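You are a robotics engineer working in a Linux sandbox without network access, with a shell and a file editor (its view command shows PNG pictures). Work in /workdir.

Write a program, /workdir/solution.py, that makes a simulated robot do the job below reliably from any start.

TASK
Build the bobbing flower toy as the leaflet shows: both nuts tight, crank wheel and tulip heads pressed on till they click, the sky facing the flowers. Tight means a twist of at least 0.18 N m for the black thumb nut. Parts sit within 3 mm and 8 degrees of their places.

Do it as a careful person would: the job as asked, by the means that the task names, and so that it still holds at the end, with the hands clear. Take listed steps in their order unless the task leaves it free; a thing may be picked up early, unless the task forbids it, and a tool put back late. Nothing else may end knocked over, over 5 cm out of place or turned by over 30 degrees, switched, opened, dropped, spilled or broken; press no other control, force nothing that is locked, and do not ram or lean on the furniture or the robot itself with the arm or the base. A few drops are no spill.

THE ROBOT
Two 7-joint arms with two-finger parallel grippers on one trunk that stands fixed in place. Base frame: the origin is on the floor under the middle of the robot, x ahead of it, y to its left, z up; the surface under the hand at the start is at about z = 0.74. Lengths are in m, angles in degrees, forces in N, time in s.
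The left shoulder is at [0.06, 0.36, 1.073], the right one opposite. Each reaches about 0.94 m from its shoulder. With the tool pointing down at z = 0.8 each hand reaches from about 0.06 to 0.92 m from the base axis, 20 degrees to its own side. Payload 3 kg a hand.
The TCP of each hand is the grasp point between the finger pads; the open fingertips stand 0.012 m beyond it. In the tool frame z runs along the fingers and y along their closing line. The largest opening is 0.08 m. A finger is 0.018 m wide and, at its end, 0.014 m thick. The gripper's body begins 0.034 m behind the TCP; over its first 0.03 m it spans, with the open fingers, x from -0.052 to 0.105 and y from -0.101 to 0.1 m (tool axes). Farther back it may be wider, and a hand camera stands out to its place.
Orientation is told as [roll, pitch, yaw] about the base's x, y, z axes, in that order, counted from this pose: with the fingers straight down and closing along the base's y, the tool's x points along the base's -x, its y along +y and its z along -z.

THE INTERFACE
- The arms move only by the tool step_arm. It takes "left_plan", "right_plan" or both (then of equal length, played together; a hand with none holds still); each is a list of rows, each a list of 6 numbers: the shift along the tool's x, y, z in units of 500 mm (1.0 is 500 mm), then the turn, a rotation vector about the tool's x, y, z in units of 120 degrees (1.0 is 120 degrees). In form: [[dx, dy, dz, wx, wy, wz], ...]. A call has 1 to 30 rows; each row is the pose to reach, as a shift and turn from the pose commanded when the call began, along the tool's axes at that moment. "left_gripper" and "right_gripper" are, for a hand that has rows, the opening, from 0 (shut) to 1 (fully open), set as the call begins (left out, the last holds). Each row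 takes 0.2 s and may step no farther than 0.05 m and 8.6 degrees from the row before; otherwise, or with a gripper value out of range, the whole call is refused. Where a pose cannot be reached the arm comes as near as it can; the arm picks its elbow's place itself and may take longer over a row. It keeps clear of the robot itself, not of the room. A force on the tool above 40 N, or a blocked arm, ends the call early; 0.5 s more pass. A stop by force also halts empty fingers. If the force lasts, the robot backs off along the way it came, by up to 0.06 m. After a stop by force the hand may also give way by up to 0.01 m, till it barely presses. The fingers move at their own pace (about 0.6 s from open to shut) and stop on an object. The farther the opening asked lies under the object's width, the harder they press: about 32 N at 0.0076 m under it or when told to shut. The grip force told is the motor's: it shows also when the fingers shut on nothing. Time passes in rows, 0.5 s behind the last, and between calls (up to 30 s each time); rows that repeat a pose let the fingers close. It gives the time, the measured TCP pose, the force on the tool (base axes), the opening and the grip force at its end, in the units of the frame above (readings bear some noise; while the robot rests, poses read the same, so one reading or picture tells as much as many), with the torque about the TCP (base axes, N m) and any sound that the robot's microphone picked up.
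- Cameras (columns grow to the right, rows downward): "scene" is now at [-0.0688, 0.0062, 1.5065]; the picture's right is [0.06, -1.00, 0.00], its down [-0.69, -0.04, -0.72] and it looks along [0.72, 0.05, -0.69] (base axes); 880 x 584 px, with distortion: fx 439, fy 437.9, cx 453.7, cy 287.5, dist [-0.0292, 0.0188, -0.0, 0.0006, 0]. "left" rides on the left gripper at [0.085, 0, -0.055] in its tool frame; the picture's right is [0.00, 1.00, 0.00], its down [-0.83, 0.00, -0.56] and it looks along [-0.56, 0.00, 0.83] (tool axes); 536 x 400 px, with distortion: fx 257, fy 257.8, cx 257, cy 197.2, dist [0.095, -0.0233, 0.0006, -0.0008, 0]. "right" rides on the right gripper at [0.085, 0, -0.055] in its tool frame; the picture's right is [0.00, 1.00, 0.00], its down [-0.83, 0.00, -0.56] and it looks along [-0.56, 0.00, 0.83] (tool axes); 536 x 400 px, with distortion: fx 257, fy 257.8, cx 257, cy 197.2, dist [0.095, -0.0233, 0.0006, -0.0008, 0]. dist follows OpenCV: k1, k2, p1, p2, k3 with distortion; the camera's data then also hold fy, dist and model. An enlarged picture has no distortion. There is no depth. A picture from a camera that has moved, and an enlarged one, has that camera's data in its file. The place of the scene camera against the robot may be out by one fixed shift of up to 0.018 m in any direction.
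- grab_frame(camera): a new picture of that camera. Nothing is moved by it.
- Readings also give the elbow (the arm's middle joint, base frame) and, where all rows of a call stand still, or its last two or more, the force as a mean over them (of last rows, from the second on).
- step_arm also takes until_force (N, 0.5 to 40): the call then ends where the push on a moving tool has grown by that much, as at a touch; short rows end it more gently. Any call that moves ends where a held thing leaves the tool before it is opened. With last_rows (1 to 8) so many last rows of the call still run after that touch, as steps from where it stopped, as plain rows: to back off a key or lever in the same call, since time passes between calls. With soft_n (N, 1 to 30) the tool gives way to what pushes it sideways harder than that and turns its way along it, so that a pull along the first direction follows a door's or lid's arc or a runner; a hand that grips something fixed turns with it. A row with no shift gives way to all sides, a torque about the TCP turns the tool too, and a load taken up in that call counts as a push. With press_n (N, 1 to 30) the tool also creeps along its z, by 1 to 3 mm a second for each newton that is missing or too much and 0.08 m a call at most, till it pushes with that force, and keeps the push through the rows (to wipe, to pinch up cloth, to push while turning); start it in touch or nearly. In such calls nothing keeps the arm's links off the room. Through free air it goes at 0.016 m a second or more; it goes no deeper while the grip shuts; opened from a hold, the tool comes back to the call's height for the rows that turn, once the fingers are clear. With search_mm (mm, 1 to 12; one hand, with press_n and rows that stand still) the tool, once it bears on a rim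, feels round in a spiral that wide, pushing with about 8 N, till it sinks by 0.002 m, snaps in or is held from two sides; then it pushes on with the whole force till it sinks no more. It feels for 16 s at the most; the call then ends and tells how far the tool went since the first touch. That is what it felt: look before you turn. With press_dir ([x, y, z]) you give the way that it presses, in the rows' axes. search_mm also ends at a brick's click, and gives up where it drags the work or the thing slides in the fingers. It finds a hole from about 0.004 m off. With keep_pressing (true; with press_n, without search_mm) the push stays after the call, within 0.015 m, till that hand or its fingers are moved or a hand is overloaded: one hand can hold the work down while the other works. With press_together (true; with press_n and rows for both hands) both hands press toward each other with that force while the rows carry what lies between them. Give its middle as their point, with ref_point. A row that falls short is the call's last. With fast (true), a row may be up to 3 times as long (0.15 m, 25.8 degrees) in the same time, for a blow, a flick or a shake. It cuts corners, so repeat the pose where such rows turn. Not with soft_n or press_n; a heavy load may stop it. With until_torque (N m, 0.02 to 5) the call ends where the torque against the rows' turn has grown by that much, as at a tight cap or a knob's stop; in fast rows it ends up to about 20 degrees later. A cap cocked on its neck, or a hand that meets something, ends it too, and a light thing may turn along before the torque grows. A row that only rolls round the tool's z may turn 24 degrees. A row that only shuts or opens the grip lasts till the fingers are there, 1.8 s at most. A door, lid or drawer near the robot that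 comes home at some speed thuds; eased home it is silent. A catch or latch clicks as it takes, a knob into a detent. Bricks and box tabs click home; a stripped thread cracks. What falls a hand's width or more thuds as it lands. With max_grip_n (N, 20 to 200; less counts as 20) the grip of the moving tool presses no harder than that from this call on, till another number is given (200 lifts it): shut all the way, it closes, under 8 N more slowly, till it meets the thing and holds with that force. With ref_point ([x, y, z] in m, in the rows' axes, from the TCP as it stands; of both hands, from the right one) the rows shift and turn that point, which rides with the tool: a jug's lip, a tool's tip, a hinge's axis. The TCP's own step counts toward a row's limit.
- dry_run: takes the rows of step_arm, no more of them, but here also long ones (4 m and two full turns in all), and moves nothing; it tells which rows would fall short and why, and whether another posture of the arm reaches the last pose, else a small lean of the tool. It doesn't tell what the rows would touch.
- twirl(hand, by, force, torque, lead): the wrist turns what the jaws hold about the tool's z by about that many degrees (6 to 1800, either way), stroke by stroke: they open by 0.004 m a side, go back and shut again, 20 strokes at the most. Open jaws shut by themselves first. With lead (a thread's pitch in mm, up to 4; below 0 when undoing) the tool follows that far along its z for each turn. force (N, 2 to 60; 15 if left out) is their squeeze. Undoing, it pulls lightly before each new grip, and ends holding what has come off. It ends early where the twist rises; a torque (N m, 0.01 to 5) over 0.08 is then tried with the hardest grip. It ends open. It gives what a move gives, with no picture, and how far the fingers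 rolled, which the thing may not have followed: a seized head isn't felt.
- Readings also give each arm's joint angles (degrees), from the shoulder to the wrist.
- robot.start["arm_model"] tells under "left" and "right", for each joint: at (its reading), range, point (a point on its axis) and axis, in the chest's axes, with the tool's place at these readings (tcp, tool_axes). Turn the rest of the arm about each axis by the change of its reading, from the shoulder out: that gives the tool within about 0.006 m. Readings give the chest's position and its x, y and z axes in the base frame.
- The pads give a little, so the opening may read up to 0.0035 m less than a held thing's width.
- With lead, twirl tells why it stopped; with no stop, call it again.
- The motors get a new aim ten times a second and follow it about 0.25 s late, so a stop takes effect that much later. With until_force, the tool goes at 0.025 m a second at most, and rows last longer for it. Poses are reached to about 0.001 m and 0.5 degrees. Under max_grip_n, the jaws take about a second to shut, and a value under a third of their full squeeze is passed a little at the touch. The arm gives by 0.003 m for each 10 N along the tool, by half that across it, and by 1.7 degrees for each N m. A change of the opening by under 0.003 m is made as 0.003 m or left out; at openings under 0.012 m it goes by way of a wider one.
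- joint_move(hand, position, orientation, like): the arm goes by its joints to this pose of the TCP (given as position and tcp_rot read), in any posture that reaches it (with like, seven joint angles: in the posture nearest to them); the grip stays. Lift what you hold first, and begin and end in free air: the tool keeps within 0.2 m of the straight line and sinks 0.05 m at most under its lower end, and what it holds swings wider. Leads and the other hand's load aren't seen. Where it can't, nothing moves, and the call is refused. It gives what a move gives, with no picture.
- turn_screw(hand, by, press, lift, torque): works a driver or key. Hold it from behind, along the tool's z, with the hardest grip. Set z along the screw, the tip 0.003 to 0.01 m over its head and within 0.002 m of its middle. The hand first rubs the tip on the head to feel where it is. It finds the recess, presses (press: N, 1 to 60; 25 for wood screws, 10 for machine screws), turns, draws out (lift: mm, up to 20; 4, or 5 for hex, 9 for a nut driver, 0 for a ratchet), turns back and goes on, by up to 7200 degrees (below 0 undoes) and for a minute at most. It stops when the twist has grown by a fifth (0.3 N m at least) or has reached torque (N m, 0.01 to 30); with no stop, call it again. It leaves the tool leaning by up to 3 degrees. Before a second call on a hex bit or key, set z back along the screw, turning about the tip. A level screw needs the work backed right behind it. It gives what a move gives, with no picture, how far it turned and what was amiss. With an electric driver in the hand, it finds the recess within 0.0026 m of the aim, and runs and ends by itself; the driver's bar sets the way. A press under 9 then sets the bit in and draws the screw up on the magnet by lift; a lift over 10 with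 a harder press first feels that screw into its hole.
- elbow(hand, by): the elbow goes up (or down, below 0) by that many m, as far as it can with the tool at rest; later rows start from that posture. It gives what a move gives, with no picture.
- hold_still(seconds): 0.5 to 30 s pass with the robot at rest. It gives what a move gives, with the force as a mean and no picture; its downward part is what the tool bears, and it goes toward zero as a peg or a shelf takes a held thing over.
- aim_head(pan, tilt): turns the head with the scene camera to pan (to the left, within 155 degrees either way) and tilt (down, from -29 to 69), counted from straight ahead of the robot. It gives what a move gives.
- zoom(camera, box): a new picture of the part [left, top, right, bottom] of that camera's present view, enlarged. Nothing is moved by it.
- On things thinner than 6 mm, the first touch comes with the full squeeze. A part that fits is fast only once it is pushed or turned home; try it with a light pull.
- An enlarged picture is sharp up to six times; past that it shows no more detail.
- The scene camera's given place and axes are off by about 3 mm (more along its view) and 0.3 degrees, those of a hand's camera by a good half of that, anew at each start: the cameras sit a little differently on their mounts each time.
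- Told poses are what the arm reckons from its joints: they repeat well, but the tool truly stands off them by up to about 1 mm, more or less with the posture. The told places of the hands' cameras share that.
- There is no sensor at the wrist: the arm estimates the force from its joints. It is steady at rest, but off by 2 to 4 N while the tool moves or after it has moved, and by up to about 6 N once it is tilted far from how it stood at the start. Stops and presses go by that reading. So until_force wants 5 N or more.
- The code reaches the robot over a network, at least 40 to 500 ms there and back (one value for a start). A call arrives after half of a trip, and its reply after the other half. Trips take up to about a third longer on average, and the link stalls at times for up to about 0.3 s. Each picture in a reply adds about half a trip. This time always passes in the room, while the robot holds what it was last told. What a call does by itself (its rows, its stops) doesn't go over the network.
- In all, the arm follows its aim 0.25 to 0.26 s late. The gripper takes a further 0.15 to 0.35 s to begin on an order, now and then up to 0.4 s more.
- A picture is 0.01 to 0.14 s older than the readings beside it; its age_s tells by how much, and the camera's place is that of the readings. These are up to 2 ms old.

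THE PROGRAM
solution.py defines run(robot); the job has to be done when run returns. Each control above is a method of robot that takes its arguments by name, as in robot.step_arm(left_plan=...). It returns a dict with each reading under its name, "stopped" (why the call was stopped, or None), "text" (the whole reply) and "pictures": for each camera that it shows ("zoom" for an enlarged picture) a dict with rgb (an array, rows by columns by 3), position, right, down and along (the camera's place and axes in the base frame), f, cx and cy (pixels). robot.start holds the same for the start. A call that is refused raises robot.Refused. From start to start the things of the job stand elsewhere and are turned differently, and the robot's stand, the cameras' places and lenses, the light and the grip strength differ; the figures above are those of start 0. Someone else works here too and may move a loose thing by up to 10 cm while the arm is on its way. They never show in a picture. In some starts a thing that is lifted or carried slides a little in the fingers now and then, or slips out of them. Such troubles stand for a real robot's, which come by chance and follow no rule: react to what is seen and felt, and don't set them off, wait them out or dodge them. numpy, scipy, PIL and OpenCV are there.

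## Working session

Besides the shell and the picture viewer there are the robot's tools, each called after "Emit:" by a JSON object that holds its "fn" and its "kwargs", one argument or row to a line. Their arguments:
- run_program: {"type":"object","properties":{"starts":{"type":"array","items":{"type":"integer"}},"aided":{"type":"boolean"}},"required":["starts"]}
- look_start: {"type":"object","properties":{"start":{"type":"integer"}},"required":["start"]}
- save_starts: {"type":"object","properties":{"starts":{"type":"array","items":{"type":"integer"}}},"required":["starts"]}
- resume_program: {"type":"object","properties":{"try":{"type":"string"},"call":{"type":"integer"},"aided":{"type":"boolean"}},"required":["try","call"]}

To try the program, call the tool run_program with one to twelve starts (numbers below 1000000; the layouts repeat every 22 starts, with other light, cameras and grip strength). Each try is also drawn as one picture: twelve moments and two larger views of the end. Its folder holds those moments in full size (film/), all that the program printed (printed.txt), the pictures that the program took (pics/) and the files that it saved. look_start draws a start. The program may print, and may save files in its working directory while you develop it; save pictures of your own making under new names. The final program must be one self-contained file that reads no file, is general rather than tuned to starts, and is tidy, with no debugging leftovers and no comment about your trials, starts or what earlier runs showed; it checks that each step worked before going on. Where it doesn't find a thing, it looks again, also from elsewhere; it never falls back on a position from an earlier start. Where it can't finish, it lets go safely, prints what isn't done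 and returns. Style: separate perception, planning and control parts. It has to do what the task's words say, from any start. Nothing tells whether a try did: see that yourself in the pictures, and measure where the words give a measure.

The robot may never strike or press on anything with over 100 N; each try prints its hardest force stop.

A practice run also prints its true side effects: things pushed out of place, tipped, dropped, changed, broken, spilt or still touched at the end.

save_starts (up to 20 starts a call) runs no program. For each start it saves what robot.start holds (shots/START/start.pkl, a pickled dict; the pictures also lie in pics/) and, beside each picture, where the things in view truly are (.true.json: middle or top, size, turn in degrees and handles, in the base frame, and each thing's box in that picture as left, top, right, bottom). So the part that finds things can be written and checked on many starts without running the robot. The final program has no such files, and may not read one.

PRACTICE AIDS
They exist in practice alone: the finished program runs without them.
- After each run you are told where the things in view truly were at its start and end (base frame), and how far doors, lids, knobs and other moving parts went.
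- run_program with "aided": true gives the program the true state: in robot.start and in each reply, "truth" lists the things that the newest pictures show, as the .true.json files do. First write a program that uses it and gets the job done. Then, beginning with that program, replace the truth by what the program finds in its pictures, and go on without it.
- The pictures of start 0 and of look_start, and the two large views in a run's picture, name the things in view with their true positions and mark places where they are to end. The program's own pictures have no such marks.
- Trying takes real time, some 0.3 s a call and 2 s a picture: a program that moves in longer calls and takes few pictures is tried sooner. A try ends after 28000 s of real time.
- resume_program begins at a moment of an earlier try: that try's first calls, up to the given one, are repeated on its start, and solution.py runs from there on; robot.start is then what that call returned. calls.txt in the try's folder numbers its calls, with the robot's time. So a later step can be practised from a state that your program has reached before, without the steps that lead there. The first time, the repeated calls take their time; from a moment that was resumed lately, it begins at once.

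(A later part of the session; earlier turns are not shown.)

```bash
cd /workdir && cat src/25_things.py src/35_world.py
```

```text
class Kind:
    """A sort of part.

    rests:      the ways it can lie on a table, the usual one first, each with the turn (degrees) after which it
                looks the same again. Between two carries it is put down in the first few, which steady counts.
    twins:      the motions that bring it onto itself.
    holds:      where two fingers can take it, twins aside: (point in mm, closing line, width in mm, cost) and, if
                the fingers can come from one side only, the way they point.
    makeshifts: further holds, for when it has fallen."""

    def __init__(self, name, shape, rests, twins=(np.eye(4),), holds=(), makeshifts=(), steady=1):
        self.name, self.shape, self.twins, self.steady = name, shape, np.array(twins), steady
        self.holds, self.makeshifts = list(holds), list(makeshifts)
        self.rests = [(self.on_table(T), period) for T, period in rests]
        self.is_round = len(twins) >= 24

    def on_table(self, T):
        points, middle = apply(T, self.shape.quads.reshape(-1, 3)), apply(T, self.shape.middle)
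        return shift(-middle[0], -middle[1], TABLE - points[:, 2].min()) @ T

    def like(self, pose, other):
        """The twin of a pose that comes nearest to another pose."""
        twin = max(pose @ self.twins, key=lambda T: np.trace(T[:3, :3].T @ other[:3, :3]))
        return twin @ turn(Z, heading(twin[:3, :3].T @ other[:3, 0]) * self.is_round)


def spins(axis, step):
    return [turn(axis, angle) for angle in range(0, 360, step)]


def axial_holds(width, costs, lines=(Y,)):
    """Holds across a thing's z axis, from the cost of each height."""
    return [((0, 0, z), line, width, cost) for z, cost in costs.items() for line in lines]


def picket_hold(end, slant, lean):
    """A hold across the corners of an end picket: one fingertip reaches into the gap beside it, as far as it goes."""
    (sin, cos), (flat, steep) = ((np.sin(a), np.cos(a)) for a in np.radians([slant, lean]))
    ahead, overlap = np.array([-end * sin, cos, 0]), 8 * sin - 0.6
    corner = (60 * end, 0, 43.5 - overlap * steep / flat) + ahead * (6 * sin - 3 * cos + overlap)
    way = ahead * flat - Z * steep
    return (corner - 12 * way - 9 * (ahead * steep + Z * flat), np.array([cos, end * sin, 0]), 12 * cos + 6 * sin,
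            abs(60 - lean) / 15 + (33 - slant) / 6, way)


def stem_kind(name, length):
    return Kind(name, stem_shape(length), [(turn(Y, 90 + 190 / (length - 45)), 360), (turn(Y, 85.7), 360)], spins(Z, 15),
                axial_holds(7.7, {length - 10: 0.5, length - 18: 0.1, length - 27: 0}),
                axial_holds(7.7, {length - 34: 0.2, length - 59: 1, 20: 2}))


def tulip_kind(name, paint):
    return Kind(name, tulip_shape(paint), [(STANDING, 72), (turn(X, 180), 72), (turn(Y, 75), 360), (turn(Y, 105), 360)],
                spins(Z, 15), axial_holds(34, {15: 0, 18: 0.3}), [((6, 0, 15), Z, 30, 2)])


STANDING = np.eye(4)
BASE = Kind("base", base_shape(), [(STANDING, 360)])
LEAFLET = Kind("leaflet", leaflet_shape(), [(STANDING, 360)])
WALL = Kind("wall", wall_shape(), [(STANDING, 180), (turn(Y, 90), 360), (turn(X, 90), 360)], spins(Z, 180),
            axial_holds(55.2, {58: 0, 66: 0.2, 74: 0.6, 40: 0.5})
            + [((0, 18, z), X, 12, cost) for z, cost in ((60, 0.5), (68, 0.7), (75, 1))],
            axial_holds(55.2, {24: 1, 49: 0.3}) + [((0, y, z), X, 12, 1) for y in (0, 18) for z in (22, 38)])
CAMSHAFT = Kind("camshaft", camshaft_shape(), [(turn(X, angle), 360) for angle in range(0, 360, 60)],
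                holds=[((x, 0, 0), T[:3, 1], 10, 0) for x in (-26, 26) for T in spins(X, 15)[:12]],
                makeshifts=[((x, 0, 0), T[:3, 1], 10, 2) for x in (-80, 80) for T in spins(X, 30)[:6]])
DECK = Kind("deck", deck_shape(), [(STANDING, 180), (turn(X, 90), 360)], spins(Z, 180),
            [((x, 0, z), Y, 55.7, x / 40 + z / 10 - 1) for x in (0, 20) for z in (10, 12, 14, 16, 17.5)],
            [((x, 0, 6), Y, 55.7, 0.5 + x / 40) for x in (0, 40, 80)] + [((26, y, 6), Z, 12, 1) for y in (-16, 16)])
NUT = Kind("nut", nut_shape(), [(STANDING, 45), (turn(X, 90) @ turn(Z, 22.5), 180)],
           [T @ flip for T in spins(Z, 15) for flip in (STANDING, turn_about((0, 0, 8 * MM), turn(X, 180)))],
           axial_holds(26.5, {8: 0, 12: 0, 16: 0.1}), [((7, 0, 8), Z, 16, 1)])
CRANK = Kind("crank wheel", crank_shape(),
             [(turn(X, angle), 360) for angle in (0, 90, 180, 270)] + [(turn(Y, -90), 360), (turn(Y, 60), 360)],
             holds=[(apply(T, (x, 0, z)), T[:3, 1], 48, abs(z) / 10 + abs(x - 9) / 10)
                    for T in spins(X, 45)[:4] for x in (9, 13.5) for z in (-4, 0, 4)],
             makeshifts=[(apply(T, (9, 0, 15)), X, 17.5, 1) for T in spins(X, 90)[1:]], steady=5)
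LEAF = Kind("leaf pair", leaf_shape(), [(STANDING, 180), (turn(X, 180), 180), (turn(X, 90), 360)], spins(Z, 180),
            axial_holds(17.8, {8: 0, 14: 0.1}) + axial_holds(17.8, {17.5: 0.6}, [T[:3, 1] for T in spins(Z, 15)[:12]]),
            [((0, 0, 2), X, 48.4, 1.5), ((16, 0, 2), Y, 14, 2), ((0, 0, 7.5), Z, 15, 2)])
TOADSTOOL = Kind("toadstool", toadstool_shape(), [(turn(Y, 69), 360), (turn(Y, 150), 360)], spins(Z, 15),
                 [((0, 0, 34), Y, 34, 0, apply(turn(Y, lean), -Z)) for lean in steps(0, 150, 7.5)],
                 axial_holds(34, {34: 0.5}) + axial_holds(13.8, {21: 1}))
FENCE = Kind("fence", fence_shape(), [(turn(X, 90), 360)], spins(Z, 180),
             [picket_hold(end, slant, lean) for end in SIDES for slant in (27, 33) for lean in (60, 52, 45)],
             [((0, 0, 27), Z, 53.7, 1), ((0, 0, 7), X, 60, 1)] + [((x, 0, 24), Y, 6, 1.5) for x in (0, 55, -55)], steady=0)
SKY = Kind("sky", sky_shape(), [(turn(X, 90), 360), (turn(X, -90), 360)],
           holds=[(apply(turn(Y, at_arch), 96 * Z) + 98 * Z, Y, 6, abs(at_arch) / 18, apply(turn(Y, at_arch + lean), -Z))
                  for at_arch in steps(-60, 60, 7.5) for lean in steps(-40, 40, 5)],
           makeshifts=[((84 * side, 0, z), Y, 6, 3) for side in SIDES for z in (60, 110)], steady=0)
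STEM_LENGTHS = (122, 146, 100)
STEMS = [stem_kind(f"{name} stem", length) for name, length in zip(("medium", "long", "short"), STEM_LENGTHS)]
TULIPS = [tulip_kind("red tulip", RED), tulip_kind("yellow tulip", YELLOW), tulip_kind("purple tulip", PURPLE)]

SKY_SLOT = at_mm(0, 52, 6)
FENCE_IN_RACK, SKY_RIGHTED = at_mm(0, -27.3, 8), at_mm(0, 28.8, 8) @ turn(X, 2.5)

# The holders that the kit comes in, and what stands where in them.
RACKS = [
    (Kind("cradle", cradle_shape(), [(STANDING, 360)]), [(CAMSHAFT, at_mm(0, 0, 32.8))]),
    (Kind("wall rack", block_shape(170, 76, 22), [(STANDING, 360)]),
     [(WALL, at_mm(-59, 0, 8)), (WALL, at_mm(-1, 0, 8)), (CRANK, at_mm(43.3, 0, 32))]),
    (Kind("sky rack", block_shape(200, 99.5, 22), [(STANDING, 360)]),
     [(FENCE, FENCE_IN_RACK), (SKY, at_mm(0, 28, 8) @ turn(X, -3.8))]),
    (Kind("stem rack", block_shape(190, 49.6, 34), [(STANDING, 360)]),
     [(TOADSTOOL, at_mm(-69, 0, 20)), (STEMS[1], at_mm(-23, 0, 8)), (STEMS[2], at_mm(23, 0, 8)),
      (STEMS[0], at_mm(69, 0, 8))]),
]
LOOSE = [DECK, *TULIPS, NUT, NUT, LEAF, LEAF, LEAF]
MOVING = [CAMSHAFT, CRANK, LEAF, *STEMS, *TULIPS]


class Thing:
    """One thing on the table. It rides on its parent: a rack, the toy, a hand or nothing.

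    Lost: it has been out of sight, and hasn't been seen from several sides since."""

    def __init__(self, kind, local=None, parent=None):
        self.kind, self.shape, self.local, self.parent = kind, kind.shape, local, parent
        self.home = self.last_seen = self.settled = None
        self.lost, self.doubts = False, 0

    @property
    def root(self):
        return self.parent.root if isinstance(self.parent, Thing) else self

    def rides_on(self, other):
        return self is other or (isinstance(self.parent, Thing) and self.parent.rides_on(other))

    @property
    def known(self):
        return self.root.local is not None

    @property
    def pose(self):
        return self.local if self.parent is None else self.parent.pose @ self.local

    @pose.setter
    def pose(self, T):
        self.local = T if self.parent is None else inverse(self.parent.pose) @ T

    @property
    def middle(self):
        return apply(self.pose, self.shape.middle)

    def attach(self, parent, pose=None):
        pose = self.pose if pose is None else pose
        self.parent = parent
        self.pose = pose
        self.settled, self.doubts = self.local, 0

    def forget(self):
        self.last_seen = self.middle if self.known and not self.lost else self.last_seen
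        self.parent, self.local, self.lost = None, None, self.last_seen is not None


class World:
    """Where everything is believed to be."""

    def __init__(self):
        self.base, self.leaflet = Thing(BASE), Thing(LEAFLET)
        self.racks = [Thing(kind) for kind, _ in RACKS]
        racked = [Thing(kind, T, rack) for rack, (_, contents) in zip(self.racks, RACKS) for kind, T in contents]
        self.things = [self.base, self.leaflet, *self.racks, *racked, *[Thing(kind) for kind in LOOSE]]

    def of_kind(self, kind):
        return [thing for thing in self.things if thing.kind is kind]

    def placed(self, without=()):
        return [(thing.shape, thing.pose) for thing in self.things if thing.known and thing not in without]

    def clouds(self, without=()):
        return [apply(T, shape.cloud) for shape, T in self.placed(without)]

    def group(self, root, without=()):
        """A thing with all that rides on it."""
        return [thing for thing in self.things if thing.rides_on(root) and thing not in without]

    def moving_parts(self):
        return [thing for thing in self.group(self.base) if thing.kind in MOVING]

    def group_shape(self, root, without=()):
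        def within(thing):
            return np.eye(4) if thing is root else within(thing.parent) @ thing.local

        group = self.group(root, without)
        return joined([(thing.shape, within(thing)) for thing in group]) if len(group) > 1 else root.shape


# How far a pose may be off, in mm along and degrees about a frame's axes.
FLAT = (10, 10, 0.6, 0.2, 0.2, 10)
FREE = (12, 12, 8, 15, 15, 15)
SEATED = (2, 2, 3, 3, 3, 3)
HELD = (0.8, 0.8, 0.8, 1, 1.5, 1.5)
SLIPPED = (3, 1, 3, 1.5, 6, 1.5)
TOY_PLAY = (3, 3, 0.7, 0.2, 0.2, 1)

WORK_AREA = ((0.78, 0.0), (0.28, 0.5))


def trusted(guess):
    return guess is not None and guess.support > 0.5 and guess.points >= 20


def convincing(guess):
    return trusted(guess) and guess.support > 0.8


def better(guess, other, margin):
    """The other guess if it is borne out better by that margin, or else the first."""
    return other if trusted(other) and (not trusted(guess) or other.support > guess.support + margin) else guess


def best_fit(guesses, views, known, reach):
    for guess in guesses:
        fit([guess], views, known, reach)
    return max(guesses, key=lambda guess: guess.support, default=None)


def search(shape, rests, views, area, known, spread=FLAT, yaws=None):
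    """The best guess of a shape that rests in one of the given ways in an area: (centre, half its extent)."""
    (centre, half), guesses = area, []
    step = float(np.clip(shape.radius / 8, 0.003, 0.005))
    step_turn = float(np.clip(np.degrees(2 * step / shape.radius), 3, 15))
    offsets = grid(steps(-half[0], half[0], step), steps(-half[1], half[1], step), [0])
    poses = [shift(centre[0], centre[1], 0) @ turn(Z, yaw) @ T for T, period in rests
             for yaw in (np.arange(0, period, step_turn) if yaws is None else steps(*yaws, step_turn))]
    for score, T in scan(views[0], shape, poses, offsets, step, known):
        if score > 0.1 and (not guesses or score > 0.7 * guesses[0][0]):
            guess = Guess(shape, T, shift(apply(T, shape.middle)), spread)
            fit([guess], views, known, 1.5 * step)
            middle = apply(guess.pose, shape.middle)
            if all(other is not shape or norm(apply(B, other.middle) - middle) > 0.012 for other, B in known):
                guesses.append((score, guess))
    return max(guesses, key=lambda found: found[0] + found[1].support, default=(0, None))[1]


def settle(root, guess):
    """Takes a guess for a thing's pose if it can be trusted, and tells whether it can."""
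    if trusted(guess):
        root.pose = guess.pose
        root.home = guess.pose if root.home is None else root.home
    return trusted(guess)


def find(world, root, views):
    """Looks for a thing that stands on the table; first as a kit is laid out, then in any way."""
    shape, known = world.group_shape(root, world.moving_parts()), world.placed(world.group(root))
    facing = (-135, -45) if root.shape.radius > 0.09 else None
    guess = search(shape, root.kind.rests[:1], views, WORK_AREA, known, FLAT, facing)
    if not trusted(guess) or guess.support < 0.65:
        guess = better(guess, search(shape, root.kind.rests, views, WORK_AREA, known, FREE if root.kind.holds else FLAT), 0.1)
    return settle(root, guess)


def attitudes(kind, step):
    """All the ways in which a part can be turned, about so many degrees apart."""
    axes = [turn(Z, yaw) @ turn(Y, tilt) for tilt in steps(0, 180, step)
            for yaw in steps(0, 360, step / max(np.sin(np.radians(tilt)), step / 360))[1:]]
    return [T @ turn(Z, spin) for T in axes for spin in steps(0, 360 / len(kind.twins), 360 if kind.is_round else step)[1:]
            ] or axes


def search_fallen(world, thing, views, area):
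    """The best guess of a part that may lie anyhow, also on or against other things, found by its brightest paint."""
    shape, known, (centre, half) = thing.shape, world.placed([thing]), area
    amounts = np.bincount(shape.paint, shape.areas, PLAIN + 1)
    paint = (amounts * [1e-3 if paint in (WOOD, WHITE) else paint != PLAIN for paint in range(PLAIN + 1)]).argmax()
    heart = np.average(shape.centre, axis=0, weights=shape.areas * (shape.paint == paint))
    points = grid(*[steps(c - h, c + h, 0.005) for c, h in zip(centre, half)], steps(TABLE + 0.004, TABLE + 0.16, 0.005))
    if world.leaflet.known:
        points = points[apply(inverse(world.leaflet.pose @ turn(X, -30)), points)[:, 1] < -0.012]
    blur = float(np.clip(shape.radius / 9, 0.002, 0.008))
    turns, best = attitudes(thing.kind, 9 if thing.kind in STEMS else 18), None
    for spot in itertools.islice(patches(views, paint, points, known, 1.3 * shape.radius), 3):
        guesses = []
        for view in sorted(views, key=lambda view: -paint_map(view, paint, known, 4)[
                tuple(np.clip(view.project(spot)[0], 0, view.size - 1).astype(int)[::-1])])[:2]:
            offsets = grid(*[steps(-4 * blur, 4 * blur, blur)] * 2) @ view.axes[:2]
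            poses = [shift(spot) @ T @ shift(-heart) for T in turns]
            guesses += [Guess(shape, T, shift(spot), FREE) for _, T in scan(view, shape, poses, offsets, blur, known)]
        best = better(best, best_fit(guesses, views, known, 2.5 * blur), 0)
        if convincing(best):
            break
    return best


def find_anyhow(world, root, views, area, likely):
    """Looks for a thing in views from several sides: at likely poses, then resting on the table, then lying anyhow."""
    shape, known = world.group_shape(root, world.moving_parts()), world.placed(world.group(root))
    spread = FREE if root.kind.holds else FLAT
    guess = best_fit([Guess(shape, T, shift(apply(T, shape.middle)), spread) for T in likely], views, known, 0.005)
    if not convincing(guess) and root.kind.holds and len(views) > 1:
        guess = better(guess, search_fallen(world, root, views, area), 0)
    for k, view in enumerate(views[:2]):
        if not convincing(guess):
            guess = better(guess, search(shape, root.kind.rests, [view, *views[:k], *views[k + 1:]], area, known, spread), 0)
    return settle(root, guess)


def track(world, root, views, without=(), spread=FLAT, far=0.03):
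    """Corrects the pose of a thing that stands by itself from near views; False if it isn't about there."""
    without = [*without, *world.moving_parts()]
    if not root.kind.holds:
        root.pose = shift(*at(root.pose)[:2], TABLE) @ turn(Z, heading(root.pose[:3, 0]))
    shape, known = world.group_shape(root, without), world.placed(world.group(root, without))
    frame = shift(apply(root.pose, shape.middle))
    guess = Guess(shape, root.pose, frame, spread)
    fit([guess], views, known, 0.004)
    if not convincing(guess):
        span = min(np.degrees(far / shape.radius), 90)
        other = search(shape, [(shift(-frame[0, 3], -frame[1, 3], 0) @ root.pose, 0)], views, (at(frame), (far, far)),
                       known, spread, (-span, span))
        guess = better(guess, other, 0.08)
    return settle(root, guess)


def refit(world, thing, views, spread, frame=None, reach=0.003):
    """A guess of one thing's pose, made from where it is believed to be."""
    guess = Guess(thing.shape, thing.pose, shift(thing.middle) if frame is None else frame, spread)
    fit([guess], views, world.placed([thing]), reach)
    return guess


def track_stem(world, stem, views):
    """Corrects how high a stem stands on its cam and how it leans in its bush."""
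    shape, known = world.group_shape(stem), world.placed(world.group(stem))
    bush = stem.parent.pose @ shift(np.round(stem.local[0, 3] / 0.052) * 0.052, 0, 0.105)
    lowest_pose = stem.kind.like(bush @ at_mm(0, 0, -35), stem.pose)
    guesses = [Guess(shape, shift(0, 0, rise) @ lowest_pose, bush, (1.5, 1.5, 2, 1.5, 1.5, 0)) for rise in (0.003, 0.009)]
    best = best_fit(guesses, views, known, 0.007)
    if trusted(best):
        stem.pose = best.pose
    return trusted(best)


def track_leaf(world, leaf, views):
    """Corrects how a leaf pair is turned on its stem."""
    guesses = [Guess(leaf.shape, leaf.pose @ T, leaf.pose, (1.5, 1.5, 2, 1, 1, 15)) for T in spins(Z, 30)[:6]]
    best = best_fit(guesses, views, world.placed([leaf]), 0.004)
    if trusted(best):
        leaf.local = leaf.local @ turn(Z, heading((inverse(leaf.pose) @ best.pose)[:3, 0]))
    return trusted(best)


def fit_with_host(world, thing, guess, host, centre, views, reach):
    """Fits a guess of a part together with its host, so that the cameras' errors cancel. Gives the host's guess."""
    apart, play = (world.moving_parts(), (2, 2, 0.7, 0.2, 0.2, 0.7)) if host is world.base else ([], (2, 2, 2, 1, 1, 0))
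    other = Guess(world.group_shape(host, [thing, *apart]), host.pose, shift(centre), play)
    fit([guess, other], views, world.placed([thing, *world.group(host, apart)]), reach)
    return other


def track_at_seat(world, thing, tool, host, centre, views):
    """Measures a held thing and the host that it is to go onto together."""
    if not track_held(world, thing, tool, views):
        return False
    if host is world.base:
        track(world, host, views, spread=TOY_PLAY, far=0.015)
    else:
        track_stem(world, host, views)
    part = Guess(thing.shape, thing.pose, tool, HELD)
    place = fit_with_host(world, thing, part, host, centre, views, 0.0015)
    if trusted(place):
        thing.pose, host.pose = part.pose, place.pose
    return trusted(place)


def track_seated(world, thing, poses, views):
    """Finds a thing on its host, at or near one of these poses."""
    def guess_at(T):
        return Guess(thing.shape, T, shift(apply(T, thing.shape.middle)), SEATED)

    guess = guess_at(best_fit([guess_at(T) for T in poses], views, world.placed(world.group(thing)), 0.004).pose)
    host = fit_with_host(world, thing, guess, thing.parent, thing.middle, views, 0.003)
    if trusted(guess):
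        thing.local = inverse(host.pose) @ guess.pose
    return trusted(guess)


def track_held(world, thing, tool, views):
    """Corrects how a thing lies in the fingers, between which it may have slid or swung, and sets the views by it."""
    thing.local = thing.settled
    guess = unmoved = refit(world, thing, views, HELD, tool)
    if guess.support < 0.8:
        guess = better(guess, refit(world, thing, views, SLIPPED, tool, 0.005), 0.1)
    if guess.support < 0.7:
        known, step = world.placed([thing]), min(np.degrees(0.004 / thing.shape.radius), 5)
        poses = [tool @ turn(Y, angle) @ thing.local for angle in steps(-45, 45, step)]
        slides = (0.04 + 0.15 * thing.shape.radius) * steps(-1, 1, 0.04)
        offsets = grid(slides, [0], slides) @ tool[:3, :3].T
        poses = [T for view in views for _, T in scan(view, thing.shape, poses, offsets, 0.002, known, 3)] + poses[::4]
        others = [Guess(thing.shape, T, tool, SLIPPED) for T in poses]
        guess = better(guess, best_fit(others, views, known, 0.003), 0.15)
    if trusted(guess):
        thing.pose = guess.pose
        thing.settled = thing.settled if guess is unmoved else thing.local
        for view in views:
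            view.origin, view.slack = view.origin + guess.camera_shifts[view.name], min(view.slack, 0.001)
    return trusted(guess)


def mount_error(view, fingers):
    """How far a hand's camera sits from its told place, judged by its own fingers."""
    view.hands, view.slack = [], 0.004
    guesses = [Guess(shape, T, T, np.zeros(6)) for shape, T in fingers]
    fit(guesses, [view], reach=0.006)
    return guesses[0].camera_shifts[view.name] if all(trusted(guess) for guess in guesses) else None
```

```bash
cd /workdir && cat dev/lab.py dev/lab_set.py; cat dev/dbg.py | head -120; for s in 1 2; do echo == $s; grep -E "LAB|PRINT|find_anyhow|rescuing_grip|Traceback" runs/049_start$s/log.txt | cut -c1-220 | head -50; done
```

```text
# drop lab (after full): lets parts fall on purpose
SEED=int(os.getcwd().split('start')[-1].split('/')[0]) if 'start' in os.getcwd() else 0
RNG=np.random.default_rng(SEED+int(time.time())%1000*1000); LAB=dict(p=1.0,steps=range(0,7),last=7,step=0,done=set())
exec(open('/workdir/dev/lab_set.py').read())
_carry=Handler.carry
def carry(s,grip):
    arm=s.arms[grip.side]
    if LAB['step'] in LAB['steps'] and LAB['step'] not in LAB['done']:
        LAB['done'].add(LAB['step'])
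        if RNG.random()<LAB['p']: arm.drop_at=RNG.uniform(0,1)
    return _carry(s,grip)
Handler.carry=carry
_run=Arm.run
def arm_run(s,poses,opening=None,**o):
    u=getattr(s,'drop_at',None)
    if u is None or not s.load: return _run(s,poses,opening,**o)
    s.drop_at=None; poses=list(poses); k=max(1,int(u*(len(poses)-2)))
    _run(s,poses[:k]); load=s.load; LOG('LAB drop',load.kind.name,f'u {u:.2f} at',(load.middle*1000).round()); load.forget(); s.load=None
    _run(s,[s.pose]*3,min(s.opening+.03,.08)); raise Mishap('LAB drop')
Arm.run=arm_run
_add=Builder.add
def add(s,thing,seat):
    LAB['step']=k=[t for t,_ in _steps(s.world)].index(thing); n=D.n; t=time.time(); ok=_add(s,thing,seat)
    LOG('LAB step',k,thing.kind.name,'OK' if ok else 'FAILED',D.n-n,'calls',round(time.time()-t),'s')
    if not ok and k>=13:
        s.persist(2,s.put_away); return True
    return ok
Builder.add=add
_steps=leaflet_steps
def leaflet_steps(w): return list(_steps(w))[:LAB['last']]
LAB.update(p=1.0,steps=range(0,7),last=7)
# ---------------- development hooks (not part of the final program)
import pickle,time,os,sys
np.set_printoptions(suppress=True,linewidth=170,precision=2)
class D: log=None; n=0; pic=0; t0=time.time(); b=None; draw=True; fits=[]
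def LOG(*a):
    if D.log is None: D.log=open('log.txt','w')
    D.log.write(f'[{D.n} {time.time()-D.t0:.0f}s] '+' '.join(str(x) for x in a)+'\n'); D.log.flush()
def PS(T): return f"{np.round(at(T)*1000,1)} yaw {swing_and_yaw(T)[1]:.0f} lean {angle_between(T[:3,2],-Z):.0f}>{heading(T[:3,2]):.0f}"
_call=Rig.call
def call(s,tool,**k):
    D.n+=1
    r=_call(s,tool,**k)
    if tool=='zoom': D.pic+=1; return r
    h=k.get('hand') or ('left' if 'left_plan' in k else 'right'); a=s.arms[h]
    LOG(' ',tool,h,len(k.get(h+'_plan',[])),{x:(round(y,3) if isinstance(y,float) else y) for x,y in k.items() if 'plan' not in x and x!='hand'},PS(a.pose),'F',a.force.round(1),'o',round(a.opening*1000,1),('J',a.joints.round().astype(int).tolist()) if len(k.get(h+'_plan',[0]*20))>14 and 'until_force' not in k else '',('STOP '+r['stopped'][:110]) if r.get('stopped') else '',('SOUND '+str(r['sound'])) if r.get('sound') else '')
    extra=[l for l in r['text'].split('\n') if not l.startswith(('left_','right_','time','chest','head ','left joints','right joints'))]
    if 'heard' in r['text'] and not hasattr(D,'keys'): D.keys=1; LOG('KEYS',[(x,r[x]) for x in r if 'heard' in x or 'sound' in x])
    if extra and (tool!='step_arm' or 'heard' in r['text'] or 'out of reach' in r['text']): LOG('     TEXT',' | '.join(extra)[:500])
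    return r
Rig.call=call
_look=Rig.look
def look(s,name,points,slack=.0003):
    v=_look(s,name,points,slack); v.num=D.n; return v
Rig.look=look
_fit=fit
NAMES={id(k.shape):k.name for k in globals().values() if isinstance(k,Kind)}; NAMES.update({id(k.shape):k.name for k in STEMS+TULIPS})
def fit(guesses,views,others=(),reach=.004):
    _fit(guesses,views,others,reach); r=guesses[0].camera_shifts
    LOG('    fit',[getattr(v,'num',0) for v in views],' | '.join(f"{NAMES.get(id(g.shape),'grp')} s{g.support:.2f} n{g.points} d{np.r_[g.change[:3]*1000,np.degrees(g.change[3:])].round(1)}" for g in guesses),{k:(x*1000).round(1).tolist() for k,x in r.items() if norm(x)>.0003})
    for v in views: v.last=getattr(v,'last',{}); v.last.update({id(g.shape):(g.shape,g.pose,v.origin+r[v.name],[(h.shape,h.pose) for h in guesses if h is not g]+list(others)) for g in guesses})
    for v in D.fits:
        if v not in views: draw(v)
    D.fits=list(views)
def draw(v):
    if not D.draw: return
    im=np.clip(v.rgb*1.25,0,255).astype('u1'); o0=v.origin
    for sh,T,d,others in list(v.last.values())[-3:]:
        v.origin=d; o=Outline(v,sh,T,others+v.hands,120); off,st=o.match(v,.001)
        for p,dd,s in zip(o.pixels,off,st):
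            c=(0,255,0) if s>.4 and abs(dd)*np.median(o.depth)/v.focal<.0006 else (255,255,0) if s>.4 else (255,0,255)
            cv2.circle(im,(int(p[0]*16),int(p[1]*16)),14,c,-1,cv2.LINE_AA,4)
    v.origin=o0
    if v.axes[1]@Z>.2: im=np.ascontiguousarray(im[::-1,::-1])
    cv2.putText(im,f'{v.num} {v.name}',(3,14),0,.5,(255,255,0)); os.makedirs('ov',exist_ok=True); cv2.imwrite(f'ov/{v.num:04d}.jpg',im[...,::-1])
def traced(cls,name,show=lambda s,a,r:''):
    f=getattr(cls,name)
    def g(s,*a,**k):
        LOG(name,*[x.kind.name if isinstance(x,Thing) else x.side for x in a if isinstance(x,(Thing,Arm))]); t=time.time()
        try: r=f(s,*a,**k)
        except Mishap as e: LOG('  !!',name,e); raise
        m=show(s,a,r)
        if m: LOG('  ->',name,m,f'{time.time()-t:.1f}s')
        return r
    setattr(cls,name,g)
def GS(g): return 'held' if g is None else f"{g.side} {PS(g.tool)} open {g.opening*1000:.0f} back {(g.back*1000).round(0)} cost {g.cost:.1f} in-part {(at(inverse(g.station.pose)@g.tool)*1000).round(0)}"
traced(Handler,'plan',lambda s,a,r:'\n      pick '+GS(r[0])+'\n      place '+GS(r[1]) if r else 'NONE')
traced(Handler,'grips_on',lambda s,a,r:'\n      pick '+GS(r[0])+'\n      place '+GS(r[1]))
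for n in 'take slide put_down survey calibrate_head withdraw recover carry give_room rake rescue lay_down look_about'.split(): traced(Handler,n)
_find_anyhow=find_anyhow
def find_anyhow(world,root,views,area,likely):
    t=time.time(); r=_find_anyhow(world,root,views,area,likely)
    LOG('find_anyhow',root.kind.name,np.round(area[0],2),r,(root.middle*1000).round(1) if r else '',('z-axis',root.pose[:3,2].round(2)) if r else '',f'{time.time()-t:.0f}s'); return r
_rescuing_grip=rescuing_grip
def rescuing_grip(thing,space):
    t=time.time(); r=_rescuing_grip(thing,space); LOG('rescuing_grip',GS(r) if r else None,f'{time.time()-t:.0f}s'); return r
traced(Handler,'eyes_on',lambda s,a,r:r)
for n in 'insert measure check click_on screw steady install straighten'.split(): traced(Builder,n)
_misfit=Seat.misfit
def misfit(s,t):
    r=_misfit(s,t); LOG('  misfit',t.kind.name,f'out {r[0]*1000:.1f} beside {r[1]*1000:.1f} askew {r[2]:.1f}'); return r
Seat.misfit=misfit
def state_of(b):
    w=b.world; ix={id(t):i for i,t in enumerate(w.things)}
    return dict(n=D.n,things=[(t.local,None if t.parent is None else t.parent.side if isinstance(t.parent,Arm) else ix[id(t.parent)],{k:v for k,v in vars(t).items() if k not in('kind','shape','local','parent')}) for t in w.things],
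        sensors={k:(vars(s.told),s.error,s.palette.cloth if s.palette else None) for k,s in b.rig.sensors.items()},widths={h:a.load_width for h,a in b.arms.items()},
        readings={k:v for k,v in b.rig.readings.items() if k not in('pictures','truth')},extra={k:v for k,v in vars(b).items() if isinstance(v,(int,float,str))})
def checkpoint(b,tag):
    pickle.dump(state_of(b),open(f'cp_{tag}.pkl','wb')); LOG('=== checkpoint',tag,'call',D.n)
def restore(robot,path):
    S=pickle.load(open(path,'rb')) if isinstance(path,str) else path; st=robot.start
    class R: pass
    fake=R(); fake.start=dict(S['readings'],pictures={k:dict(position=v[0]['origin'],right=v[0]['axes'][0],down=v[0]['axes'][1],along=v[0]['axes'][2],f=v[0]['focal'],cx=v[0]['middle'][0],cy=v[0]['middle'][1],rgb=np.zeros((v[0]['size'][1],v[0]['size'][0],3))) for k,v in S['sensors'].items()})
    b=Builder(fake); b.rig.robot=robot; D.n=S['n']; vars(b).update(S['extra'])
    if st and 'left_position' in st: b.rig.readings=st
    if st and 'zoom' in st.get('pictures',{}): D.pic=1
    for k,(_,e,c) in S['sensors'].items(): b.rig.sensors[k].error=e; b.rig.sensors[k].palette=Palette(np.array([c]))
    for t,(T,p,more) in zip(b.world.things,S['things']):
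        t.local=T; t.parent=None if p is None else b.arms[p] if isinstance(p,str) else b.world.things[p]; vars(t).update(more)
        if t.settled is None: t.settled=T
        if isinstance(p,str): b.arms[p].load=t; b.arms[p].load_width=S['widths'][p]
    for r in b.world.racks:
        if r.home is None: r.home=r.pose
    return b
def flush():
    for v in D.fits: draw(v)

def recorded(name):
    f=getattr(Builder,name)
    def g(s,*a):
        ix={id(t):i for i,t in enumerate(s.world.things)}
        def enc(x): return ('thing',ix[id(x)]) if isinstance(x,Thing) else ('arm',x.side) if isinstance(x,Arm) else ('seat',dict(vars(x),host=ix[id(x.host)])) if isinstance(x,Seat) else ('raw',x)
        if D.record:
            with open('rec.pkl','ab') as fh: pickle.dump(dict(name=name,n=D.n,pic=D.pic,args=[enc(x) for x in a],state=state_of(s)),fh)
        return f(s,*a)
    setattr(Builder,name,g)
D.record=True
for n in 'measure sight sight_load check'.split():
    if hasattr(Builder,n): recorded(n)
== 1
[24 43s] LAB drop wall u 0.78 at [786. 166. 927.]
[25 44s]   !! carry LAB drop
[25 44s]   !! install LAB drop
[25 44s] PRINT Trouble: LAB drop.
[36 62s] find_anyhow wall [0.85 0.13] True [886.1 131.3 759.7] ('z-axis', array([ 0.95, -0.13, -0.27])) 1s
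[36 68s] rescuing_grip left [885.6 131.3 769.1] yaw 172 lean 29>-8 open 77 back [-27.   4.  48.] cost 0.6 in-part [-9.  0. 40.] 3s
[49 88s] PRINT Trouble: no hand can bring the wall to its place as things stand.
[66 145s] find_anyhow wall [ 0.6  -0.26] True [ 560.6 -259.7  747. ] ('z-axis', array([ 1.,  0., -0.])) 33s
[121 257s] LAB step 0 wall OK 105 calls 228 s
[139 306s] LAB drop wall u 0.86 at [694. -85. 845.]
[140 307s]   !! carry LAB drop
[140 307s]   !! install LAB drop
[140 307s] PRINT Trouble: LAB drop.
[158 344s] find_anyhow wall [ 0.69 -0.09] True [748.5 -90.3 789.5] ('z-axis', array([ 1.  , -0.09, -0.  ])) 15s
[174 378s] PRINT Trouble: the wall has been moved.
[177 403s] PRINT Trouble: no hand can get hold of the base.
[178 431s] PRINT Trouble: no hand can get hold of the base.
[219 506s] LAB step 1 wall OK 98 calls 248 s
[227 517s] LAB drop camshaft u 0.99 at [766.  52. 883.]
[228 518s]   !! carry LAB drop
[228 518s]   !! install LAB drop
[228 518s] PRINT Trouble: LAB drop.
[240 547s] find_anyhow camshaft [0.77 0.05] True [766.1  52.6 802.4] ('z-axis', array([0.06, 0.  , 1.  ])) 0s
[240 547s] LAB step 2 camshaft OK 21 calls 42 s
[249 555s] LAB drop deck u 0.11 at [570.  92. 791.]
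[250 555s]   !! carry LAB drop
[250 555s]   !! install LAB drop
[250 555s] PRINT Trouble: LAB drop.
[265 573s] find_anyhow deck [0.6  0.09] True [570.4  92.1 752.9] ('z-axis', array([0., 0., 1.])) 0s
[282 612s] PRINT Trouble: the deck has slid in the fingers.
[302 641s] LAB step 3 deck OK 62 calls 93 s
[331 682s] LAB drop nut u 0.67 at [671.  30. 884.]
[332 683s]   !! carry LAB drop
[332 683s]   !! install LAB drop
[332 683s] PRINT Trouble: LAB drop.
[348 710s] find_anyhow nut [0.67 0.03] True [670.8  29.2 768.4] ('z-axis', array([ 0.27,  0.89, -0.36])) 10s
[365 739s] PRINT Trouble: the nut isn't where it was.
[383 767s] find_anyhow nut [ 0.75 -0.11] True [ 756.8 -115.5  751.7] ('z-axis', array([0.24, 0.96, 0.11])) 11s
[395 790s] rescuing_grip None 0s
[422 836s] find_anyhow nut [ 0.76 -0.12] False   9s
[436 858s] find_anyhow nut [ 0.83 -0.12] False   6s
[450 882s] find_anyhow nut [ 0.63 -0.12] False   9s
[458 902s] find_anyhow nut [0.83 0.12] False   8s
[473 925s] find_anyhow nut [ 0.83 -0.36] False   7s
[481 942s] find_anyhow nut [0.63 0.12] True [685.3  73.  767.9] ('z-axis', array([-0.35, -0.85,  0.38])) 7s
[481 943s] rescuing_grip None 1s
[481 944s] PRINT Trouble: no hand gets at the nut.
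[494 971s] rescuing_grip None 2s
[494 972s] PRINT Trouble: no hand gets at the nut.
[497 981s] rescuing_grip None 1s
== 2
[24 46s] LAB drop wall u 0.90 at [746. 151. 847.]
[25 46s]   !! carry LAB drop
[25 46s]   !! install LAB drop
[25 46s] PRINT Trouble: LAB drop.
[42 82s] find_anyhow wall [0.77 0.16] True [746.  151.4 801.8] ('z-axis', array([-0., -0.,  1.])) 16s
[65 111s] LAB step 0 wall OK 49 calls 79 s
[84 148s] LAB drop wall u 0.73 at [661. -86. 845.]
[85 149s]   !! carry LAB drop
[85 149s]   !! install LAB drop
[85 149s] PRINT Trouble: LAB drop.
[103 188s] find_anyhow wall [ 0.75 -0.12] True [ 726.  -119.4  786.9] ('z-axis', array([ 0.78, -0.63, -0.  ])) 18s
[119 217s] PRINT Trouble: the wall isn't where it was.
[136 302s] find_anyhow wall [ 0.74 -0.07] False   62s
[150 328s] find_anyhow wall [ 0.63 -0.12] True [722.3 -64.  787.8] ('z-axis', array([ 0.67, -0.74, -0.  ])) 11s
[166 364s] PRINT Trouble: the wall isn't where it was.
[176 393s] find_anyhow wall [ 0.73 -0.02] True [710.6 -18.8 787.9] ('z-axis', array([ 0.68, -0.73, -0.  ])) 13s
[192 440s] PRINT Trouble: the wall isn't where it was.
[202 471s] find_anyhow wall [ 0.79 -0.09] True [771.7 -89.2 786.8] ('z-axis', array([ 0.78, -0.63, -0.  ])) 13s
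[217 502s] PRINT Trouble: the wall isn't where it was.
[227 525s] find_anyhow wall [ 0.74 -0.04] True [722.1 -34.7 787.6] ('z-axis', array([ 0.81, -0.58, -0.01])) 11s
[243 552s] PRINT Trouble: the wall has been moved.
[262 585s] PRINT Trouble: the wall isn't where it was.
[273 614s] find_anyhow wall [ 0.8  -0.09] True [777.1 -82.3 786.6] ('z-axis', array([ 0.84, -0.55, -0.  ])) 16s
[289 646s] PRINT Trouble: the wall isn't where it was.
[306 702s] find_anyhow wall [ 0.73 -0.03] False   38s
[320 728s] find_anyhow wall [ 0.78 -0.08] True [709.7 -31.9 787.4] ('z-axis', array([ 0.79, -0.61, -0.  ])) 8s
[336 751s] PRINT Trouble: the wall isn't where it was.
[346 771s] find_anyhow wall [0.73 0.  ] True [707.8   0.8 787.8] ('z-axis', array([ 0.7 , -0.72, -0.01])) 8s
[362 811s] PRINT Trouble: the wall isn't where it was.
[373 835s] find_anyhow wall [ 0.8  -0.08] True [780.4 -74.4 786.2] ('z-axis', array([ 0.85, -0.53, -0.  ])) 9s
[389 863s] PRINT Trouble: the wall isn't where it was.
[405 889s] find_anyhow wall [ 0.74 -0.03] True [719.  -24.1 787.1] ('z-axis', array([ 0.8, -0.6, -0. ])) 9s
[421 920s] PRINT Trouble: the wall isn't where it was.
[421 920s] LAB step 1 wall FAILED 356 calls 809 s
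```

```bash
cd /workdir && cat tools/log.sh; W=200 tools/log.sh 049_start2 103 200 "fit|step_arm" | head -80
```

```text
#!/bin/bash
# log.sh run from to [grep-v pattern]
f=$(ls -d /workdir/runs/*$1* | tail -1)/log.txt
awk -v a=${2:-0} -v b=${3:-99999} '/^\[/{n=substr($1,2)+0} n>=a && n<=b' $f | grep -v -E "${4:-^$}" | sed -e 's/step_arm //' -e "s/; the commanded.*//" -e 's/stopped in row [0-9]* ([a-z ]*): //' -e 's/the force on the tool changed by as much as was asked/touch/' -e "s/'//g" -e 's/  */ /g' -e 's/ [0-9]*s\]/]/' -e 's/press_dir: \[[^]]*\]//' | cut -c1-${W:-200}
[103] find_anyhow wall [ 0.75 -0.12] True [ 726. -119.4 786.9] (z-axis, array([ 0.78, -0.63, -0. ])) 18s
[103] slide base
[103] grips_on base
[103] -> grips_on 
 pick left [768.7 113.8 820.1] yaw -92 lean 15>-92 open 77 back [ 1. 14. 53.] cost 0.0 in-part [-115. -0. 80.]
 place left [798.9 162.5 820. ] yaw -102 lean 15>-102 open 77 back [ 3. 14. 53.] cost 0.0 in-part [-115. -0. 80.] 0.3s
[111] withdraw left
[114] install wall
[114] plan wall
[114] -> plan 
 pick right [ 745.3 -135.2 804.9] yaw 141 lean 30>140 open 34 back [ 0. 0. 55.] cost 2.0 in-part [-0. 18. 68.]
 place right [735.8 -60. 813.3] yaw 169 lean 60>-11 open 34 back [-47. 9. 28.] cost 0.0 in-part [ 0. -18. 68.] 0.4s
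[114] take wall
[119] !! take the wall isnt where it was
[119] !! install the wall isnt where it was
[119] PRINT Trouble: the wall isnt where it was.
[119] recover
[119] survey
[122] look_about
[136] find_anyhow wall [ 0.74 -0.07] False 62s
[136] look_about
[142] joint_move right 0 {position: [0.4, -0.55, 1.0], orientation: [0.0, 0.0, 25.0], like: [-22, -25, -8, 152, -4, 53, -51]} [ 400.1 -550. 1000.1] yaw 25 lean 0>115 F [ 1.6 0.9 -0.1] o 80.0 (J, [-18,
[150] find_anyhow wall [ 0.63 -0.12] True [722.3 -64. 787.8] (z-axis, array([ 0.67, -0.74, -0. ])) 11s
[150] slide base
[150] grips_on base
[150] -> grips_on 
 pick left [800.8 160.9 820.1] yaw -101 lean 15>-101 open 77 back [ 3. 14. 53.] cost 0.0 in-part [-115. -0. 80.]
 place left [783.9 212.5 820. ] yaw -102 lean 15>-102 open 77 back [ 3. 14. 53.] cost 0.0 in-part [-115. 0. 80.] 0.4s
[158] withdraw left
[161] install wall
[161] plan wall
[161] -> plan 
 pick right [743.6 -87.9 805.6] yaw 132 lean 30>131 open 34 back [ 18. -21. 48.] cost 0.0 in-part [ 0. 18. 75.]
 place right [722. -12.5 820.2] yaw 169 lean 60>-11 open 34 back [-47. 9. 28.] cost 0.0 in-part [ 0. -18. 75.] 0.6s
[161] take wall
[166] !! take the wall isnt where it was
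[166] !! install the wall isnt where it was
[166] PRINT Trouble: the wall isnt where it was.
[166] recover
[166] survey
[169] look_about
[176] find_anyhow wall [ 0.73 -0.02] True [710.6 -18.8 787.9] (z-axis, array([ 0.68, -0.73, -0. ])) 13s
[176] slide base
[176] grips_on base
[176] -> grips_on 
 pick left [786.1 208.8 820. ] yaw -101 lean 15>-101 open 77 back [ 3. 14. 53.] cost 0.0 in-part [-115. 0. 80.]
 place left [810. 145. 820.] yaw -90 lean 15>-90 open 77 back [-0. 14. 53.] cost 0.0 in-part [-115. 0. 80.] 0.4s
[184] withdraw left
[187] install wall
[187] plan wall
[187] -> plan 
 pick right [722. -31.4 805.8] yaw 133 lean 15>131 open 34 back [ 9. -11. 53.] cost 0.0 in-part [-0. 18. 60.]
 place right [783.5 -82.8 805.3] yaw 178 lean 75>-2 open 34 back [-33. 1. 44.] cost 0.0 in-part [ -0. -18. 60.] 1.4s
[187] take wall
[192] !! take the wall isnt where it was
[192] !! install the wall isnt where it was
[192] PRINT Trouble: the wall isnt where it was.
[192] recover
[192] survey
[195] look_about
```

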